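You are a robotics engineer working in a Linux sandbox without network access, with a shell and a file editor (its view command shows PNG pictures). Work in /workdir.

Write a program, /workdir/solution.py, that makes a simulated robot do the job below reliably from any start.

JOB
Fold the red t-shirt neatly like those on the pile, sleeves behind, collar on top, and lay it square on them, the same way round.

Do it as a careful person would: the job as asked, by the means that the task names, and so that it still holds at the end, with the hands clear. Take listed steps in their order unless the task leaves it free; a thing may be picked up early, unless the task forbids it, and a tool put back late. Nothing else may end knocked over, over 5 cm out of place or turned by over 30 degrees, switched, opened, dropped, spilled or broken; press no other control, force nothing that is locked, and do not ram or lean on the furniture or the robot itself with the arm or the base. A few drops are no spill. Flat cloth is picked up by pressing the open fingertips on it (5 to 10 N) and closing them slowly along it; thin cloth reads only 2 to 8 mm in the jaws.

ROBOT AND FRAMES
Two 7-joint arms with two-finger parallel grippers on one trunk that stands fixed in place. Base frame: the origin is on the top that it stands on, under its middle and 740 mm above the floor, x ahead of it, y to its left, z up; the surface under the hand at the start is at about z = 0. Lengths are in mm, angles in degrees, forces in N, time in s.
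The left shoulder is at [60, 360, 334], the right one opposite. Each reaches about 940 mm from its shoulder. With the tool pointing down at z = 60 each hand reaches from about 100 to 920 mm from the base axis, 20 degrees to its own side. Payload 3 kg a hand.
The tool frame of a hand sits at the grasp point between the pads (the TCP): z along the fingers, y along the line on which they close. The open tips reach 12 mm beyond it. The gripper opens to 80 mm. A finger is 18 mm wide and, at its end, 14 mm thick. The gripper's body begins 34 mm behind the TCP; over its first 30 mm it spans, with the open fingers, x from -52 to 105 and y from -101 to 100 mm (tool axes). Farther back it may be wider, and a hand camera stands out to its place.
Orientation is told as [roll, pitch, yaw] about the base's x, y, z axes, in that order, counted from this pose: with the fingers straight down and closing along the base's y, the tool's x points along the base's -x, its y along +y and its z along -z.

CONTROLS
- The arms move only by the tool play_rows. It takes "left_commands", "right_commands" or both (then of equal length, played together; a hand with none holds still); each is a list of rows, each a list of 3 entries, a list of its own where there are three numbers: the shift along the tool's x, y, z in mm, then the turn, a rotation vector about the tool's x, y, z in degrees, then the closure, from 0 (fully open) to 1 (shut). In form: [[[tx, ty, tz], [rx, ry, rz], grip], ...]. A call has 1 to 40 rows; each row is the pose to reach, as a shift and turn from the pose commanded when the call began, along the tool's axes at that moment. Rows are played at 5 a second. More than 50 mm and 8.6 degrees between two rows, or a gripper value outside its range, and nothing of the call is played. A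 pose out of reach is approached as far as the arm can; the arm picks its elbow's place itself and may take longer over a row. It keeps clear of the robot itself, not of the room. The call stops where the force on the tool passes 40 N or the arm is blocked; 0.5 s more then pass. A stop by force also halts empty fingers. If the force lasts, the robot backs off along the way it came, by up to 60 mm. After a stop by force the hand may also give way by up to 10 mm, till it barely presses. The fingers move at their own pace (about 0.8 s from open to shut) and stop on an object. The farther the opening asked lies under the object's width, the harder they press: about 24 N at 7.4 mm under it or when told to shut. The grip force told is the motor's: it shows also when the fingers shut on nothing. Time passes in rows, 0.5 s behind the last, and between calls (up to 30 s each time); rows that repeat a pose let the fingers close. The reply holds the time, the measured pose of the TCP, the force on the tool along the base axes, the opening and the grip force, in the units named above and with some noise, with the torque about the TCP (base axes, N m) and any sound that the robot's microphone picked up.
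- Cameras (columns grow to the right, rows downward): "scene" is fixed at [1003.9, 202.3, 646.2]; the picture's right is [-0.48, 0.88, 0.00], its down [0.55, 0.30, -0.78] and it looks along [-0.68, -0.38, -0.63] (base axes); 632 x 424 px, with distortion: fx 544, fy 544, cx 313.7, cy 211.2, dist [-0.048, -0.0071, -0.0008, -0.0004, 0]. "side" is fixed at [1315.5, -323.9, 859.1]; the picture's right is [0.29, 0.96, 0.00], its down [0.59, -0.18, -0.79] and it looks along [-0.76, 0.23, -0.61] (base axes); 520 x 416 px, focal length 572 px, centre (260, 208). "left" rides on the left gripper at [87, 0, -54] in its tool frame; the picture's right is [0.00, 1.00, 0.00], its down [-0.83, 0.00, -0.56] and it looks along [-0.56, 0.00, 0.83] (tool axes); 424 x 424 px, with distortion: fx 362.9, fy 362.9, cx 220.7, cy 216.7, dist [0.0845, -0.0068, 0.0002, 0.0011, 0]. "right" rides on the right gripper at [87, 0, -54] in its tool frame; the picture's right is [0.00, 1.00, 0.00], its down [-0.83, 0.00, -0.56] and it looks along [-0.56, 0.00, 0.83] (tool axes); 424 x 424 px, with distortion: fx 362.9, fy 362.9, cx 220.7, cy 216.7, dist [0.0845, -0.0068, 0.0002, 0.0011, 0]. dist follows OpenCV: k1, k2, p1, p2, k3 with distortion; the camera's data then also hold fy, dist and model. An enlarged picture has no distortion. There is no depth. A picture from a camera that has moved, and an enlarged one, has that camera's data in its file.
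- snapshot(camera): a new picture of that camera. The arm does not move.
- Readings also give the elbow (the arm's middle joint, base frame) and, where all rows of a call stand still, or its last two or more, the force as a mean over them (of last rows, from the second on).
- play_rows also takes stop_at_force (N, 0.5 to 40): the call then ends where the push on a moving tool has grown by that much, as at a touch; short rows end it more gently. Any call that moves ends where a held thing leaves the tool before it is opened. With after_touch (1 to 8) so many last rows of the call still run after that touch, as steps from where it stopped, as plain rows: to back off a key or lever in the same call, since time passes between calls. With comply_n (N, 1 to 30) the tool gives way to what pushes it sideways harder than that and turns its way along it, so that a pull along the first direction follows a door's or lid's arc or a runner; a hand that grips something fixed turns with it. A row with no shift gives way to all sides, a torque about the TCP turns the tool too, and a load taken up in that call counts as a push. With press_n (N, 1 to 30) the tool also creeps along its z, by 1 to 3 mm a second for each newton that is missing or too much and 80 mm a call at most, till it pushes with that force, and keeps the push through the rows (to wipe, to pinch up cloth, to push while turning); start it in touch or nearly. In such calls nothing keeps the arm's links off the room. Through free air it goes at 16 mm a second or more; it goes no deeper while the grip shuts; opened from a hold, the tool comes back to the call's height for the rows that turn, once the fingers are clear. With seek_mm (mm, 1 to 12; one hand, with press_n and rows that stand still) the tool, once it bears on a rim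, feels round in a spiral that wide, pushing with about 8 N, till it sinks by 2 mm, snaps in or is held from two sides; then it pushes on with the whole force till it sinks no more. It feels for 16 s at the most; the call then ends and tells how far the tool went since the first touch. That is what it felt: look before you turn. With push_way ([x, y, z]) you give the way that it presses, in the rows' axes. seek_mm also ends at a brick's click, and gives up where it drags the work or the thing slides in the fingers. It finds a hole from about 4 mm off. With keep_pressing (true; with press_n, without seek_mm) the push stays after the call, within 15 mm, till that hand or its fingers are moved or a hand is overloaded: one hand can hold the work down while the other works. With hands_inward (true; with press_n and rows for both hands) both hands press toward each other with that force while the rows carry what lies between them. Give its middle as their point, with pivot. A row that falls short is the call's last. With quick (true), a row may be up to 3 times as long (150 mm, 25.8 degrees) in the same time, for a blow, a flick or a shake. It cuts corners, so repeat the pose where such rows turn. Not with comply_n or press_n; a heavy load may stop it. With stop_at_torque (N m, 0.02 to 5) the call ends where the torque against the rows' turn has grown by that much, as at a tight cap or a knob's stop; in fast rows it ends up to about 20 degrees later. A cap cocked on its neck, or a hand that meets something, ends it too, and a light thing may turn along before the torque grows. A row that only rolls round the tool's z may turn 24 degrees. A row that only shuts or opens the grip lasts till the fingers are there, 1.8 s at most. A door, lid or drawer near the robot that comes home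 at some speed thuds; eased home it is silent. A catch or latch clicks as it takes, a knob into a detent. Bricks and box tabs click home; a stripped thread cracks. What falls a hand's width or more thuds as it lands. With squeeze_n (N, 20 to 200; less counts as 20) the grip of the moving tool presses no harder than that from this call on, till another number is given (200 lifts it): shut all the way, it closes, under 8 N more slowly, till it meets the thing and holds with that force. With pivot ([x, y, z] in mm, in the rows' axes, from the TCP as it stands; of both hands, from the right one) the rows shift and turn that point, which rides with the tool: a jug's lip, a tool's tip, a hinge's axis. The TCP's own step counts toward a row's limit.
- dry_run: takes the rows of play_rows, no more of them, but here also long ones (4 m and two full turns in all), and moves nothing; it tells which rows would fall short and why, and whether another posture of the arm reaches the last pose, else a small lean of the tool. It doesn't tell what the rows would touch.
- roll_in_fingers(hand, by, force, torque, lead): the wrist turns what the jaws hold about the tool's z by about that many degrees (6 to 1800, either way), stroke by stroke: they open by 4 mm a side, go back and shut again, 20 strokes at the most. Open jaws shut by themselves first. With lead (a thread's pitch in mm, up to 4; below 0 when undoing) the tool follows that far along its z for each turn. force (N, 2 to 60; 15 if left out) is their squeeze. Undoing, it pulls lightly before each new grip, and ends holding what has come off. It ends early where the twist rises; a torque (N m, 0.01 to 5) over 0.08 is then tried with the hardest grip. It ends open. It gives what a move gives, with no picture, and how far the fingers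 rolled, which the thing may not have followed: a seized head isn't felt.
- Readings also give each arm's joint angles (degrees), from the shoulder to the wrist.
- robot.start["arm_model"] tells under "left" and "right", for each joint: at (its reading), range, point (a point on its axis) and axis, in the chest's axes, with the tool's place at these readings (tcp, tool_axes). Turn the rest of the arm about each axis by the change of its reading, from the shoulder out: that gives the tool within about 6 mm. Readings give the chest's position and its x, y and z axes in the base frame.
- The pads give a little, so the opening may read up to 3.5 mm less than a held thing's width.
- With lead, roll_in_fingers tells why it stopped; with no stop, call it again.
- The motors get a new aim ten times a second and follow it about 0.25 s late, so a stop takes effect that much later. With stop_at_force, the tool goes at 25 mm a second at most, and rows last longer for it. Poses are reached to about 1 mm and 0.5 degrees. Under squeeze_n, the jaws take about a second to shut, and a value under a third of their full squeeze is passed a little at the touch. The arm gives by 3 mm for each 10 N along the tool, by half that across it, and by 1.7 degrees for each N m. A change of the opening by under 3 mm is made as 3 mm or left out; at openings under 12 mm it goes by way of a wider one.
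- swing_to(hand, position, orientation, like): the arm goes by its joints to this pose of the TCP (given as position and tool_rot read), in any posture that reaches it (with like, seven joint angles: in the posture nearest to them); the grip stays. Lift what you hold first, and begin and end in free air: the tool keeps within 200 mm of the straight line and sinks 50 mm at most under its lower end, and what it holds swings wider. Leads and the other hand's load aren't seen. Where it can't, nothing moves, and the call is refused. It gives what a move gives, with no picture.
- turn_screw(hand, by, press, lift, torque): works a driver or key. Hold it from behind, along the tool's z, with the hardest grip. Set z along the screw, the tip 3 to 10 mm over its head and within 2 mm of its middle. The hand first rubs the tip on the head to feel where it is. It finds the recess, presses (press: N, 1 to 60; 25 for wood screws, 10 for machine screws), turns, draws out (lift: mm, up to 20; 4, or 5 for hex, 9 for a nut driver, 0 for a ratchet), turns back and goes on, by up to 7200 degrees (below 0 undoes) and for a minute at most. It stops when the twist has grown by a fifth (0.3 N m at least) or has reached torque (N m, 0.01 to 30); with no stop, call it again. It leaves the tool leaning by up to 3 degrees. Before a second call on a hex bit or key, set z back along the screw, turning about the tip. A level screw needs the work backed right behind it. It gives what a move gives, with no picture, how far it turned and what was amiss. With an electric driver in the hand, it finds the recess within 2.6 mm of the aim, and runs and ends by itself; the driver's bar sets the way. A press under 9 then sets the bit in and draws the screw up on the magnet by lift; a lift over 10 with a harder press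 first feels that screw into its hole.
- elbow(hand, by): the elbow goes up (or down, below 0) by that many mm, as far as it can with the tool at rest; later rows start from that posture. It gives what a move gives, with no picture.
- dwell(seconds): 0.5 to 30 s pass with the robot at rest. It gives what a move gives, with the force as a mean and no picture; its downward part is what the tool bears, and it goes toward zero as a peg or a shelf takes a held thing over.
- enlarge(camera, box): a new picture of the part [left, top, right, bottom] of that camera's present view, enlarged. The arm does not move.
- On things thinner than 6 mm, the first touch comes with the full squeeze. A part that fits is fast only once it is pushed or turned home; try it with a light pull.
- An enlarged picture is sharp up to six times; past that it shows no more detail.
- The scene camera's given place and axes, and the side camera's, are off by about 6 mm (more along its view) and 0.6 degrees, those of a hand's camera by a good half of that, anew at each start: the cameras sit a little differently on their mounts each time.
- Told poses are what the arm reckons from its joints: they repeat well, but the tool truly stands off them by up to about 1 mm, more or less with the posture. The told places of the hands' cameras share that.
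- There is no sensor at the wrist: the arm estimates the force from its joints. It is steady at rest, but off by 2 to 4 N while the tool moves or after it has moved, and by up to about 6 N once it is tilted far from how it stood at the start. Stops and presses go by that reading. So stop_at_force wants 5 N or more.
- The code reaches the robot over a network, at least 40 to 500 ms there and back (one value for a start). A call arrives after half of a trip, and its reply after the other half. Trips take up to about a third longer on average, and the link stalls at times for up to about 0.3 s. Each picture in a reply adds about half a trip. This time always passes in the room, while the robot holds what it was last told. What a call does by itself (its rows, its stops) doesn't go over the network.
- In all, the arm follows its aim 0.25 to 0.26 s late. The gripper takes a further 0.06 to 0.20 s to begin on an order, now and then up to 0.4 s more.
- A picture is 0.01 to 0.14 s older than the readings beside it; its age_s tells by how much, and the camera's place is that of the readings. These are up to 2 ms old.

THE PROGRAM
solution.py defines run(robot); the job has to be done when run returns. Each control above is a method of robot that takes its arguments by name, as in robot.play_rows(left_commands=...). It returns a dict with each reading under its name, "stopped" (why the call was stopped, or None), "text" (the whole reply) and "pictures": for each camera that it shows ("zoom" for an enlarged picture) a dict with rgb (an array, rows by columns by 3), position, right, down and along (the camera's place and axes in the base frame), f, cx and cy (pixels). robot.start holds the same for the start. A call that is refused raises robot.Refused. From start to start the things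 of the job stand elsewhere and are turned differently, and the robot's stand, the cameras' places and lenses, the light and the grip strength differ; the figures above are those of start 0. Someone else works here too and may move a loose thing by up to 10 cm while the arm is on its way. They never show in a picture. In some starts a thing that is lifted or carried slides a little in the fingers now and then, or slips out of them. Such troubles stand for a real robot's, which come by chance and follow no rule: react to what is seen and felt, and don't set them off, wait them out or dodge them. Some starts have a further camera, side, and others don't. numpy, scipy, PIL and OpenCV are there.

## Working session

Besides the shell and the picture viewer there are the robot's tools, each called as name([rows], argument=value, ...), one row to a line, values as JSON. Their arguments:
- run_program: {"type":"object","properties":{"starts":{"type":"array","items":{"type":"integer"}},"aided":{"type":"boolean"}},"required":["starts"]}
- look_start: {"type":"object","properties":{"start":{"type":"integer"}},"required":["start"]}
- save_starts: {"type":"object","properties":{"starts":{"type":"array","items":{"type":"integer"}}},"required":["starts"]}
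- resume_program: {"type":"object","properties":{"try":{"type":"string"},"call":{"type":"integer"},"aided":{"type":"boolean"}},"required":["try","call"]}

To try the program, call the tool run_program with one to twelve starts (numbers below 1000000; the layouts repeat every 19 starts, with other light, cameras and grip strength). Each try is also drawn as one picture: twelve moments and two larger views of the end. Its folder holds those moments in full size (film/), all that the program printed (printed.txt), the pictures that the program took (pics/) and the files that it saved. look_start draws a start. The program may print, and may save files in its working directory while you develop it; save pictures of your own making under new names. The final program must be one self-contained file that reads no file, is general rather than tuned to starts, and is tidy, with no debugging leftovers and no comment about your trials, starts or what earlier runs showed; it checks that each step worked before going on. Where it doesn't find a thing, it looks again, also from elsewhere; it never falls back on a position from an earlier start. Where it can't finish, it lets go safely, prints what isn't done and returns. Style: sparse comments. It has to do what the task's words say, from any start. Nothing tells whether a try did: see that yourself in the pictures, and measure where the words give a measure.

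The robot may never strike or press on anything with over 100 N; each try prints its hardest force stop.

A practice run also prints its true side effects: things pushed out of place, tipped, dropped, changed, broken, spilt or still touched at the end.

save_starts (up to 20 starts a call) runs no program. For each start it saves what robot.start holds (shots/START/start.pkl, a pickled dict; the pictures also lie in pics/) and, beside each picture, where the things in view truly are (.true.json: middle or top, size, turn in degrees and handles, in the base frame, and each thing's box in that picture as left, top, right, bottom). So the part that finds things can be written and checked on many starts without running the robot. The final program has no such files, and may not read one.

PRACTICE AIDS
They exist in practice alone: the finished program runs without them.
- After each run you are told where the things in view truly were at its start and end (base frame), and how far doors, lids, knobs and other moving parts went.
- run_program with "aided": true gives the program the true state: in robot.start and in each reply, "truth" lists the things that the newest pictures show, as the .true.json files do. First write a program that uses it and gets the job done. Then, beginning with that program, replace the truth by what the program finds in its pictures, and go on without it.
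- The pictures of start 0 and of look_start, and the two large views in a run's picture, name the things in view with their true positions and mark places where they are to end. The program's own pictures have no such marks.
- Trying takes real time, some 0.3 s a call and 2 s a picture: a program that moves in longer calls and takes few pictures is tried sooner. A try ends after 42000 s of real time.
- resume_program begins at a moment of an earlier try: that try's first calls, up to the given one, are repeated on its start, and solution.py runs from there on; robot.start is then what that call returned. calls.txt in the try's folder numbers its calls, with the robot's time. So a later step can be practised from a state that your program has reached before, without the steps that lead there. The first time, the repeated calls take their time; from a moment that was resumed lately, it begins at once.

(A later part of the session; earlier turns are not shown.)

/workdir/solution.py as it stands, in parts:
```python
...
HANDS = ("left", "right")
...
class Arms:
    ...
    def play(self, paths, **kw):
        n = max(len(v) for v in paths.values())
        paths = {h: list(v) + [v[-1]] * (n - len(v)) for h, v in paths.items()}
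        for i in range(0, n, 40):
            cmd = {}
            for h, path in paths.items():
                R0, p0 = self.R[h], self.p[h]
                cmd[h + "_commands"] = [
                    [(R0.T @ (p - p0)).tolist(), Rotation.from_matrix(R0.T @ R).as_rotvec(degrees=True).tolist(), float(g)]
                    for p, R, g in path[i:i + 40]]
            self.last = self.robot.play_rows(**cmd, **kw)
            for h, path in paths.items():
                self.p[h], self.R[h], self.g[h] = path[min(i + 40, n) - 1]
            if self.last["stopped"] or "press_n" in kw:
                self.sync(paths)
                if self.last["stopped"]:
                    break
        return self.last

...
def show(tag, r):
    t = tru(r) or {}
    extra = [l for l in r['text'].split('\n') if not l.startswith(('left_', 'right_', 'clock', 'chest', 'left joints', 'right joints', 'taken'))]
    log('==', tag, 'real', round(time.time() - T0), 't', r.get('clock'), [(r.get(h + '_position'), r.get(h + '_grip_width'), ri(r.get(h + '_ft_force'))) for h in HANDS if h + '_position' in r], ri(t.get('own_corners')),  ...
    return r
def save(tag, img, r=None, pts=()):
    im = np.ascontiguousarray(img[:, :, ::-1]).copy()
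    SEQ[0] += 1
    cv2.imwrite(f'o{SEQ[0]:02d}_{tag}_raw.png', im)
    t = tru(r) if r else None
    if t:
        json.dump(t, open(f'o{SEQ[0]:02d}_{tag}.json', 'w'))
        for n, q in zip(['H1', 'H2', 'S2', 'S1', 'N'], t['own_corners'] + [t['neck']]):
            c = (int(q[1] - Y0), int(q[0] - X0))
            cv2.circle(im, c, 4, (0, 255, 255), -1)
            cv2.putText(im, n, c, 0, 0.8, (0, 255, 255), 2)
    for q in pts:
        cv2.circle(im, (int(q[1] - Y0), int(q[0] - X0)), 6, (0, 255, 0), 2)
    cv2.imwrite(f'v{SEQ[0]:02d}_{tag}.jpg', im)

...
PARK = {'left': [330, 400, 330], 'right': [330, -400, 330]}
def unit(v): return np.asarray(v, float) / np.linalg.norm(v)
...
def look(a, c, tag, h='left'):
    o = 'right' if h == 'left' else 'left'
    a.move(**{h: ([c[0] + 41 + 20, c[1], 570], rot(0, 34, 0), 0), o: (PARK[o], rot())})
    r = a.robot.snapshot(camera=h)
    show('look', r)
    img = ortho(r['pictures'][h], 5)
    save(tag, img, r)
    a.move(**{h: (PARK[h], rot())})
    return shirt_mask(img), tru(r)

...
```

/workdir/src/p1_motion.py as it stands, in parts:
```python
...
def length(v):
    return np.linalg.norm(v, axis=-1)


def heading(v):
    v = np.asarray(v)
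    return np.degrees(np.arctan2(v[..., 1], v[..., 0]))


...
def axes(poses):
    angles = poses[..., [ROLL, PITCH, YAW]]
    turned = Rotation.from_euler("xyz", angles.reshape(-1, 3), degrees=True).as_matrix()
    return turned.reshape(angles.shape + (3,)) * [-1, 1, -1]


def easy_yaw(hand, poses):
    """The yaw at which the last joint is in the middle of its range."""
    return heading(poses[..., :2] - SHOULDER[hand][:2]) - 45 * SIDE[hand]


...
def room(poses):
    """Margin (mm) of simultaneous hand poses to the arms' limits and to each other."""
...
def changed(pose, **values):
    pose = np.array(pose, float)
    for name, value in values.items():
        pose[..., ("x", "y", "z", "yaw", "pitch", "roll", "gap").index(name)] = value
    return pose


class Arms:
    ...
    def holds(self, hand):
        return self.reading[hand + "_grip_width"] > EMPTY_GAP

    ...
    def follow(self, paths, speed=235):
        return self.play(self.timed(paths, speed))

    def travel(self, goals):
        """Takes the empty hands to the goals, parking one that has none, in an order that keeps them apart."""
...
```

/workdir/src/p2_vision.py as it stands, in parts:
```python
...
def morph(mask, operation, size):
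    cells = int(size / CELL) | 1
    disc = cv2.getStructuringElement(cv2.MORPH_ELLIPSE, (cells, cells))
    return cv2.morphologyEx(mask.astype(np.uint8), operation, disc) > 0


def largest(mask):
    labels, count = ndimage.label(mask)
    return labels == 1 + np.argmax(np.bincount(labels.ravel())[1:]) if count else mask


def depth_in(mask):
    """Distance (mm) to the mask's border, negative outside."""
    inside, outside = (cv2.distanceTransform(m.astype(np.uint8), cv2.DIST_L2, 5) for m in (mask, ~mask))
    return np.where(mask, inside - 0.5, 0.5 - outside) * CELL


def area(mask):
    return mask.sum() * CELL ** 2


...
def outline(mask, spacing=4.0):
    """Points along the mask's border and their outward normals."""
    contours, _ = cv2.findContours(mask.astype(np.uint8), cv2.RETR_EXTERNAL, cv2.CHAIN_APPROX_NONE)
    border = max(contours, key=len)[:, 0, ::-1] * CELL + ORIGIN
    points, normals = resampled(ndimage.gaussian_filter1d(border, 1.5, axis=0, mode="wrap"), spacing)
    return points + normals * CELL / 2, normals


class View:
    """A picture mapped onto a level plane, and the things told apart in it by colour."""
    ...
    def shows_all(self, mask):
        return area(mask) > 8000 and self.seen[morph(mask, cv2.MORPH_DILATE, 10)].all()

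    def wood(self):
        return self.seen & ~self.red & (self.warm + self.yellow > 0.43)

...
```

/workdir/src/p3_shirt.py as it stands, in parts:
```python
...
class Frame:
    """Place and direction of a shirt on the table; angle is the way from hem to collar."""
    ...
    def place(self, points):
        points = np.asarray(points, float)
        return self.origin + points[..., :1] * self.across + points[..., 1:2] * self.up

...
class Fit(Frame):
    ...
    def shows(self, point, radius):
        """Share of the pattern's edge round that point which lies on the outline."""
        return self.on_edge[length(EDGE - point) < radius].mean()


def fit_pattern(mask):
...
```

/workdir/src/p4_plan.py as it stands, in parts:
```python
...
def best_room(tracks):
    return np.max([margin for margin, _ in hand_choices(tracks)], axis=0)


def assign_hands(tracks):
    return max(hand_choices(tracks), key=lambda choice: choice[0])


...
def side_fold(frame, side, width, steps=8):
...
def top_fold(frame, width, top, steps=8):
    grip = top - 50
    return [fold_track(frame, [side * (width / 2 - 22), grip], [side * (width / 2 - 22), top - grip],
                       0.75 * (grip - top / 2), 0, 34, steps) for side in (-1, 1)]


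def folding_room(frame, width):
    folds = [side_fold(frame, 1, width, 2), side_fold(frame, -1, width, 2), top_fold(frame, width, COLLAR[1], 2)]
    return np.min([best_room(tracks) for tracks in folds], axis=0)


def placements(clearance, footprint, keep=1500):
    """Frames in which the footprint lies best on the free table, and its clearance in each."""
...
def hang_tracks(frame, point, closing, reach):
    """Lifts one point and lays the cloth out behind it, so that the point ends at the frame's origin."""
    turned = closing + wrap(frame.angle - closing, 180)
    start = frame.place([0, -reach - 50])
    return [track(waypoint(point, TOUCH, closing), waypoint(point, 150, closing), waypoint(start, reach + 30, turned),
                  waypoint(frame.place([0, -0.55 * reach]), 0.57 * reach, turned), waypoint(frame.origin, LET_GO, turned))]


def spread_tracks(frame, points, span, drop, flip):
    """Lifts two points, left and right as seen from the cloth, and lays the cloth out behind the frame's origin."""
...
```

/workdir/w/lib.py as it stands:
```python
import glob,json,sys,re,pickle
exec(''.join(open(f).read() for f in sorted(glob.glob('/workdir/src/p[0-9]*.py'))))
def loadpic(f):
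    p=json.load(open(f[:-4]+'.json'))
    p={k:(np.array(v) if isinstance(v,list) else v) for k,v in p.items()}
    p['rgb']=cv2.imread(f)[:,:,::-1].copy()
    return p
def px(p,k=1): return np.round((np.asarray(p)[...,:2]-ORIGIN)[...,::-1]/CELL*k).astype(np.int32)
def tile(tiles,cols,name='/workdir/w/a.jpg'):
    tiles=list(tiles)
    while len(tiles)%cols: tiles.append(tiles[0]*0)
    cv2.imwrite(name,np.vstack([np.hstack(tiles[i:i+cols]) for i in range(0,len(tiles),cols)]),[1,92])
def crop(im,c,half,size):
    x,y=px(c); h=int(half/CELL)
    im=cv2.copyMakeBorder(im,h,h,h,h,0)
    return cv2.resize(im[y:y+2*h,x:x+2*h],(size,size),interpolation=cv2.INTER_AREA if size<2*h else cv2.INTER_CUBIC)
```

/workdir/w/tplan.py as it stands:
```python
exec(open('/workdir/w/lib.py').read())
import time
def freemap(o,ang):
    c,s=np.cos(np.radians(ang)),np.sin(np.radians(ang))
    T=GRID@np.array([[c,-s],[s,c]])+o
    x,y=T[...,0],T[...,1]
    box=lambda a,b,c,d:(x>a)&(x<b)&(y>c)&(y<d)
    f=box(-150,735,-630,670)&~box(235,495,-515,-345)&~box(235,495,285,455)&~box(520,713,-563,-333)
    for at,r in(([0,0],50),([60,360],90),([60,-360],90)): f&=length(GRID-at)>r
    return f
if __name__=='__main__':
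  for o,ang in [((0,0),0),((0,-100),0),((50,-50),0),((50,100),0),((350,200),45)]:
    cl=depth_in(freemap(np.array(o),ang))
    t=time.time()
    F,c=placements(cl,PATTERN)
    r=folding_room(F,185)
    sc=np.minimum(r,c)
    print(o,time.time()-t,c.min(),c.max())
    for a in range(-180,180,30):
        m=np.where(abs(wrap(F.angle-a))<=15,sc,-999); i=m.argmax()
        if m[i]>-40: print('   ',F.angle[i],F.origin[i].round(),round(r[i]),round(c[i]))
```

```bash
cd /workdir && cat > src/p5_job.py <<'E'


def tip_grip(mask, tip, inset=22.0):
    """A point just inside a tip of the cloth, and the way inward."""
    cells = GRID[mask]
    inward = unit(cells[length(cells - tip) < 45].mean(0) - tip)
    return tip + inset * inward, inward


def farthest(mask, point):
    border = outline(mask)[0]
    return border[length(border - point).argmax()]


class Job:
    def __init__(self, robot):
        self.robot, self.arms = robot, Arms(robot)
        self.free = np.zeros(GRID.shape[:2], bool)
        self.clearance = None

    def look(self, target, height=650.0, level=4.0):
        """Looks down on the target with whichever hand does that best."""
        yaw, pitch, away = (v.ravel() for v in np.meshgrid(np.arange(-180, 180, 15.0), [34, 26, 18, 10], [1, 0.92]))
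        best = None
        for hand in HANDS:
            poses = changed(np.tile(PARK[hand], (len(yaw), 1)), yaw=yaw, pitch=pitch)
            frames = axes(poses)
            sight = frames @ [-0.49, 0, 0.87]
            poses[:, :3] = [*target, 0] - sight * (height * away)[:, None] - frames @ [87, 0, -54]
            margin = room({hand: poses, OTHER[hand]: np.broadcast_to(PARK[OTHER[hand]], poses.shape)})
            effort = abs(yaw - self.arms.pose[hand][YAW]) / 10 + abs(yaw - easy_yaw(hand, poses)) / 20
            score = 2 * np.minimum(margin, 20) - 0.6 * abs(pitch - 34) - 150 * (1 - away) - effort
            if best is None or score.max() > best[0]:
                best = score.max(), hand, poses[score.argmax()]
        _, hand, pose = best
        self.arms.travel({hand: pose})
        self.eye = hand
        self.shot = self.robot.snapshot(camera=hand)
        view = View(self.shot["pictures"][hand], level)
        sure = morph(view.seen, cv2.MORPH_ERODE, 20)
        self.free[sure] = (view.wood() | morph(view.shirt, cv2.MORPH_CLOSE, 100))[sure]
        self.clearance = depth_in(largest(morph(~morph(~self.free, cv2.MORPH_OPEN, 10), cv2.MORPH_OPEN, 60)))
        return view

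    def pinch(self, poses, gap=32.0):
        arms = self.arms
        arms.travel({h: changed(p, z=HOVER, gap=gap) for h, p in poses.items()})
        arms.play({h: [changed(p, z=z, gap=gap) for z in (85, 60, 43, 33, 27, 23)] for h, p in poses.items()})
        for _ in range(3):
            arms.play({h: [arms.pose[h]] * 3 for h in poses}, press_n=8)
            if all(arms.reading[h + "_ft_force"][Z] > 5 for h in poses):
                break
        rows = [(0.66, 0), (0.33, 0), (0, 0), (0, 0), (0, 0), (0, 0), (0, 3), (0, 10)]
        arms.play({h: [changed(arms.pose[h], gap=gap * share, z=arms.pose[h][Z] + up + 0.1 * (i % 2)) for i, (share, up) in enumerate(rows)] for h in poses})
        return all(arms.holds(h) for h in poses)

    def let_go(self, hands, gap=34.0):
        arms = self.arms
        rises = (0.2, 0.5, 1, 8, 25, 50, 70, 76)
        arms.play({h: [changed(arms.pose[h], gap=gap, z=arms.pose[h][Z] + up) for up in rises] for h in hands})

    def carry(self, tracks, gap=32.0, speed=220, shake_at=None):
        """Pinches the cloth at the tracks' starts, takes it along them and lets go."""
        arms = self.arms
        margin, paths = assign_hands(tracks)
        log('carry margin', round(margin), {h: ri(p[[0, -1], :4]) for h, p in paths.items()})
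        held = self.pinch({h: p[0] for h, p in paths.items()}, gap)
        if held and shake_at:
            arms.follow({h: p[1:shake_at + 1] for h, p in paths.items()})
            arms.play({h: [changed(arms.pose[h], z=arms.pose[h][Z] - dip) for dip in (90, 0, 90, 0, 0)] for h in paths}, quick=True)
            arms.follow({h: p[shake_at + 1:] for h, p in paths.items()}, speed)
        elif held:
            arms.follow({h: p[1:] for h, p in paths.items()}, speed)
        held = held and all(arms.holds(h) for h in paths)
        self.let_go(paths)
        return held

    def choose(self, footprint, make, extra=None):
        frames, clear = placements(self.clearance, footprint)
        margins = [best_room(make(frames)), clear] + ([extra(frames)] if extra else [])
        margins = np.minimum(margins, 25)
        path = make(frames)[0]
        effort = abs(path[:, -1, 3] - path[:, 0, 3]) / 30
        i = np.argmax(margins.min(0) + 0.3 * margins.mean(0) - effort)
        log('choose', ri(frames.origin[i]), frames.angle[i], ri(margins[:, i]))
        return Frame(frames.origin[i], frames.angle[i])

    def hang_out(self, point, closing, gap, reach):
        footprint = np.array([[0, 15], [100, -160], [90, -reach + 90], [0, -reach], [-90, -reach + 90], [-100, -160]], float)
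        make = lambda frame: hang_tracks(frame, point, closing, reach)
        frame = self.choose(footprint, make)
        if self.carry(make(frame), gap, shake_at=2):
            self.middle, self.held_at = frame.place([0, -reach / 2]), frame.origin
            return True

    def spread(self, points, span, drop, flip, footprint, extra=None):
        make = lambda frame: spread_tracks(frame, points, span, drop, flip)
        frame = self.choose(footprint, make, extra)
        if self.carry(make(frame), shake_at=5, speed=200):
            self.middle, self.held_at = frame.place([0, -drop / 2 + 40]), frame.place([span / 2, 0])
            return True
E
cat > src/dbg.py <<'E'

import os, pickle, json, time, sys
T0 = time.time()
LOG = open('log.txt', 'a')
SEQ = [0]
def tru(r):
    t = [t for t in r.get('truth', []) if 'red t' in t['name']]
    return t[0] if t else None
def log(*a):
    print(*a, file=LOG, flush=True)
def ri(v):
    return None if v is None else np.round(np.array(v, float)).astype(int).tolist()
class Spy:
    def __init__(self, robot):
        self.r, self.start, self.Refused, self.n = robot, robot.start, robot.Refused, 0
    def __getattr__(self, name):
        def call(**kw):
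            r = getattr(self.r, name)(**kw)
            self.n += 1
            if name == 'play_rows':
                f = sys._getframe(1); who = []
                while f and len(who) < 1:
                    if f.f_code.co_name not in ('play', 'follow'): who.append(f.f_code.co_name)
                    f = f.f_back
                extra = [l for l in r['text'].split('\n') if not l.startswith(('left_', 'right_', 'clock', 'chest', 'left joints', 'right joints', 'stops so'))]
                log(f" #{self.n} {who[0]} n{len(kw.get('left_commands') or kw.get('right_commands'))} R{time.time() - T0:.0f} t{r['clock']}", *[f"{h[0]}{ri(r[h + '_position'][:2])} z{r[h + '_position'][2]} w{r[h + '_grip_width']} F{r[h + '_ft_force'][2]:.0f}" for h in HANDS if h + '_commands' in kw], '!!' + str(extra) if extra else '')
                with open('full.jsonl', 'a') as o: o.write(json.dumps({'n': self.n, **{k: v for k, v in r.items() if k not in ('pictures', 'text', 'truth')}, 'truth': tru(r)}) + '\n')
            return r
        return call
def save(tag, view, r=None, pts=(), fit=None, polys=(), zooms=None):
    SEQ[0] += 1
    t = tru(r) if r else None
    pickle.dump({'pic': view.picture, 'truth': t, 'zooms': zooms}, open(f'o{SEQ[0]:02d}.pkl', 'wb'))
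    im = cv2.resize(np.ascontiguousarray(view.rgb[:, :, ::-1]), None, fx=2, fy=2)
    px = lambda p: np.round((np.asarray(p)[..., :2] - ORIGIN)[..., ::-1] / CELL * 2).astype(np.int32)
    if t:
        for n, q in zip(['H1', 'H2', 'S2', 'S1', 'N'], t['own_corners'] + [t['neck']]):
            cv2.circle(im, tuple(map(int, px(q))), 4, (0, 255, 255), -1)
            cv2.putText(im, n, tuple(map(int, px(q))), 0, 0.8, (0, 255, 255), 2)
    if fit is not None:
        for q, o in zip(px(fit.place(EDGE)), fit.on_edge): cv2.circle(im, tuple(map(int, q)), 2, (0, 255, 0) if o else (255, 0, 0), -1)
    for q in pts: cv2.circle(im, tuple(map(int, px(q))), 9, (255, 255, 255), 3)
    for q in polys: cv2.polylines(im, [px(q)], True, (255, 255, 0), 1)
    P = GRID[view.shirt] if area(view.shirt) > 8000 else GRID[view.seen]
    x, y = px((P.min(0) + P.max(0)) / 2)
    im = cv2.copyMakeBorder(im, 320, 320, 320, 320, 0)[y:y + 640, x:x + 640]
    cv2.imwrite(f'v{SEQ[0]:02d}_{tag}.jpg', im)
    log('== look', SEQ[0], tag, *([t['lies_open'], t['top_z']] if t else []))
E
cat > src/exp.py <<'E'

def run(robot):
    s = int(os.getcwd().split('start')[-1])
    robot = Spy(robot)
    job = Job(robot)
    t = tru(robot.start)
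    job.middle = np.array(t['centre'][:2]); job.held_at = None
    for c in ([420, 200], [430, -400], [250, -100]):
        save('survey', job.look(c))
    def zooms():
        return [robot.enlarge(camera=job.eye, box=[u, v, u + 200, v + 200])['pictures']['zoom'] for u in (25, 215) for v in (0, 190)]
    grip_a = [140, 165, 190][s % 3]
    fails = 0
    for it in range(8):
        view = job.look(job.middle)
        if not view.shows_all(view.shirt):
            P = GRID[view.shirt]; job.middle = (P.min(0) + P.max(0)) / 2
            view = job.look(job.middle)
        P = GRID[view.shirt]; job.middle = (P.min(0) + P.max(0)) / 2
        t = tru(job.shot); oc = np.array(t['own_corners'])[:, :2]; neck = np.array(t['neck'][:2])
        fits = fit_pattern(view.shirt)
        top = [f for f in fits if length(f.place([0, 425]) - neck) < 35 and min(f.shows(SEAM * m, 50) for m in (1, MIRROR)) > 0.5 and f.score > 0.2]
        hem = [f for f in fits if length(f.origin - oc[:2].mean(0)) < 25 and length(oc[0] - oc[1]) > 270 and f.score > 0.18]
        z = zooms()
        sv = lambda tag, pts, f=fits[0]: save(tag, view, job.shot, pts, f, zooms=z)
        def face_up(f):
            return (oc[1] - oc[0] if f in hem else oc[2] - oc[3]) @ f.across > 0
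        if top and top[0].score > 0.5 and not face_up(top[0]) and top[0].cover.min() > -30:
            fit = top[0]
            sv('flat', [], fit)
            break
        if top:
            f = top[0]
            b = np.interp(grip_a, [SEAM[0], CUFF_TOP[0]], [SEAM[1], CUFF_TOP[1]]) - 24
            pts = f.place([[-grip_a, b], [grip_a, b]])
            sv(f'shoulders{grip_a}_{face_up(f)}', pts, f)
            ok = job.spread(pts, 2 * grip_a, b, face_up(f), PATTERN - [0, b], lambda fr: folding_room(Frame(fr.place([0, -b]), fr.angle), 185))
        elif hem:
            f = hem[0]
            pts = f.place([[140, 24], [-140, 24]])
            sv(f'hem_{face_up(f)}', pts, f)
            ok = job.spread(pts, 280, 416, face_up(f), [0, 24] - PATTERN, lambda fr: folding_room(Frame(fr.place([0, 24]), fr.angle + 180), 185))
        else:
            a = farthest(view.shirt, P.mean(0) if job.held_at is None else job.held_at)
            b = farthest(view.shirt, a)
            if length(a - b) > 440 and last == 'hang':
                pts = np.array([tip_grip(view.shirt, q)[0] for q in (a, b)])
                if np.cross(pts[1] - pts[0], [1, 0]) < 0: pts = pts[::-1]
                span = length(pts[0] - pts[1])
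                sv('ends', pts)
                ok = job.spread(pts, span, 340, 0, np.array([[span / 2 + 10, 10], [160, -340], [-160, -340], [-span / 2 - 10, 10]]))
                last = 'ends' if ok else last
            else:
                q, inward = tip_grip(view.shirt, a, 22 + 6 * fails)
                sv('hang', [q])
                ok = job.hang_out(q, heading(inward) + 90 * (fails % 2), 32 + 10 * fails, 450 if job.held_at is None else 520)
                last = 'hang'
        fails = 0 if ok else fails + 1
    else:
        return
    W = [185, 172][s % 2]
    for side in (1, -1):
        job.carry(side_fold(fit, side, W), 28, 120)
        view = job.look(fit.place([0, 220]), 560)
        save('side', view, job.shot, fit=fit, zooms=zooms())
    job.carry(top_fold(fit, W, COLLAR[1]), 40, 150)
    view = job.look(fit.place([0, 120]), 450, 15)
    save('top', view, job.shot, fit=fit)
E
cat src/p*.py src/dbg.py src/exp.py > solution.py
cat > w/mock.py <<'E'
# kinematic stand-in for the robot: catches crashes and refused rows only
import os,pickle,json,sys,glob,numpy as np,cv2
os.makedirs('/tmp/m_start0',exist_ok=True)
G={}; exec(open('/workdir/solution.py').read(),G); os.chdir('/tmp/m_start0'); G['LOG']=open('log.txt','w')
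from scipy.spatial.transform import Rotation as Ro
H={'__name__':'x'}; exec(open('/workdir/w/tplan.py').read(),H)
free=H['freemap'](np.array([0,0]),0)
class R:
    Refused=RuntimeError
    def __init__(s):
        s.start=pickle.load(open('/workdir/shots/0/start.pkl','rb')); s.r=dict(s.start); s.k=0
        s.start['truth']=json.load(open('/workdir/shots/0/pics/000_scene.true.json'))['things']; s.r['pictures']={}
        s.files=['004_start5/o01_lay1','004_start14/o02_lay2','004_start3/o02_lay3','004_start23/o03_lay3']
    def play_rows(s,**kw):
        for h in('left','right'):
            rows=kw.get(h+'_commands')
            if not rows: continue
            assert len(rows)<=40
            P=np.array([[0,0,0]]+[r[0] for r in rows]); Q=Ro.from_rotvec([[0,0,0]]+[r[1] for r in rows],degrees=True)
            k=3 if kw.get('quick') else 1
            assert np.linalg.norm(np.diff(P,axis=0),axis=1).max()<=50*k and np.degrees((Q[:-1].inv()*Q[1:]).magnitude()).max()<=8.6*k
            R0=Ro.from_euler('xyz',s.r[h+'_tool_rot'],degrees=True).as_matrix()*[-1,1,-1]
            s.r[h+'_position']=(s.r[h+'_position']+R0@P[-1]).round(1).tolist()
            s.r[h+'_tool_rot']=Ro.from_matrix(R0@Q[-1].as_matrix()*[-1,1,-1]).as_euler('xyz',degrees=True).tolist()
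            s.r[h+'_grip_width']=max(3,80*(1-rows[-1][2])); s.r[h+'_ft_force']=[0,0,kw.get('press_n',0)]; n=len(rows)
        s.k+='press_n' in kw
        s.r['clock']=round(s.r['clock']+0.7+n/5,1); return dict(s.r)
    def snapshot(s,camera):
        h=camera; R0=Ro.from_euler('xyz',s.r[h+'_tool_rot'],degrees=True).as_matrix()*[-1,1,-1]
        p=dict(position=s.r[h+'_position']+R0@[87,0,-54],right=R0@[0,1,0],down=R0@[-.828,0,-.561],along=R0@[-.561,0,.828],f=363.,cx=212.,cy=212.)
        im=np.where(free[...,None],[200,150,100],[150,140,130]).astype(np.uint8)
        if s.k<len(s.files):
            f='/workdir/runs/'+s.files[s.k]; o=cv2.imread(f+'_raw.png')[::2,::2,::-1]; t=json.load(open(f+'.json'))
            m=o[...,0]>1.9*o[...,1].astype(float); im[50:600,50:850][m]=o[m]
        else:
            F=G['Frame']([230,0],0); cv2.fillPoly(im,[H['px'](F.place(G['PATTERN']))],(170,70,60))
            t=dict(name='red t',own_corners=F.place([[150,0],[-150,0],[-250,340],[250,340]]).tolist(),neck=F.place([0,428]).tolist(),lies_open=1,top_z=3)
        v,u=np.mgrid[0:424,0:424]; d=p['along']+((u-212)/363)[...,None]*p['right']+((v-212)/363)[...,None]*p['down']
        q=((p['position'][:2]-d[...,:2]*p['position'][2]/d[...,2:]-G['ORIGIN'])/2).astype(np.float32)
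        p['rgb']=cv2.remap(im,q[...,1],q[...,0],1); return {'pictures':{h:p,'zoom':p},'truth':[t]}
    def enlarge(s,camera,box): return s.snapshot(camera)
G['run'](R())
E
cd /tmp && time python3 /workdir/w/mock.py 2>&1 | tail; grep -v "#" /tmp/m_start0/log.txt; tail -3 /tmp/m_start0/log.txt
```

```text
== look 1 survey
== look 2 survey
== look 3 survey
== look 4 hang 0.22 60.0
choose [374, -279] -67.5 [25, 25]
carry margin 25 {'right': [[538, 128, 14, 23], [374, -279, 22, 22]]}
== look 5 ends 0.45 38.0
choose [583, -2] 30.0 [25, 25]
carry margin 27 {'left': [[328, 26, 14, -52], [480, 176, 22, -60]], 'right': [[579, -298, 14, 128], [685, -179, 22, 120]]}
== look 6 hem_True 0.48 50.0
choose [260, -4] -180.0 [11, 25, 25]
carry margin 11 {'left': [[397, 105, 14, -85], [260, 136, 22, -90]], 'right': [[420, -174, 14, 95], [260, -144, 22, 90]]}
== look 7 shoulders140_True 0.64 42.0
choose [307, -59] 172.5 [-20, 25, 25]
carry margin -20 {'left': [[483, 18, 14, -140], [325, 80, 22, -97]], 'right': [[268, -161, 14, 40], [289, -198, 22, 83]]}
== look 8 flat 1 3
carry margin 36 {'left': [[253, -138, 14, -180], [253, -49, 26, -180]], 'right': [[561, -219, 14, 0], [561, 32, 26, 0]]}
== look 9 side 1 3
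carry margin 36 {'right': [[254, 140, 14, 180], [253, 51, 26, 180]], 'left': [[562, 221, 14, 0], [561, -30, 26, 0]]}
== look 10 side 1 3
carry margin 25 {'left': [[618, 71, 14, -90], [278, 71, 34, -90]], 'right': [[618, -70, 14, 90], [278, -70, 34, 90]]}
== look 11 top 1 3
 #102 let_go n8 R11 t169.8 l[278, 71] z110.0 w34.0 F0 r[278, -70] z110.0 w34.0 F0 
 #103 travel n13 R11 t173.1 l[348, -77] z354.5 w80.0 F0 r[430, -500] z260.0 w80.0 F0 
== look 11 top 1 3
real	0m11.240s
user	0m10.999s
sys	0m0.528s
```

```bash
cd /workdir && sed -i 's/np.cross(pts\[1\] - pts\[0\], \[1, 0\]) < 0/pts[1][1] > pts[0][1]/' src/exp.py && cat src/p*.py src/dbg.py src/exp.py > solution.py
```

```text
(no output)
```

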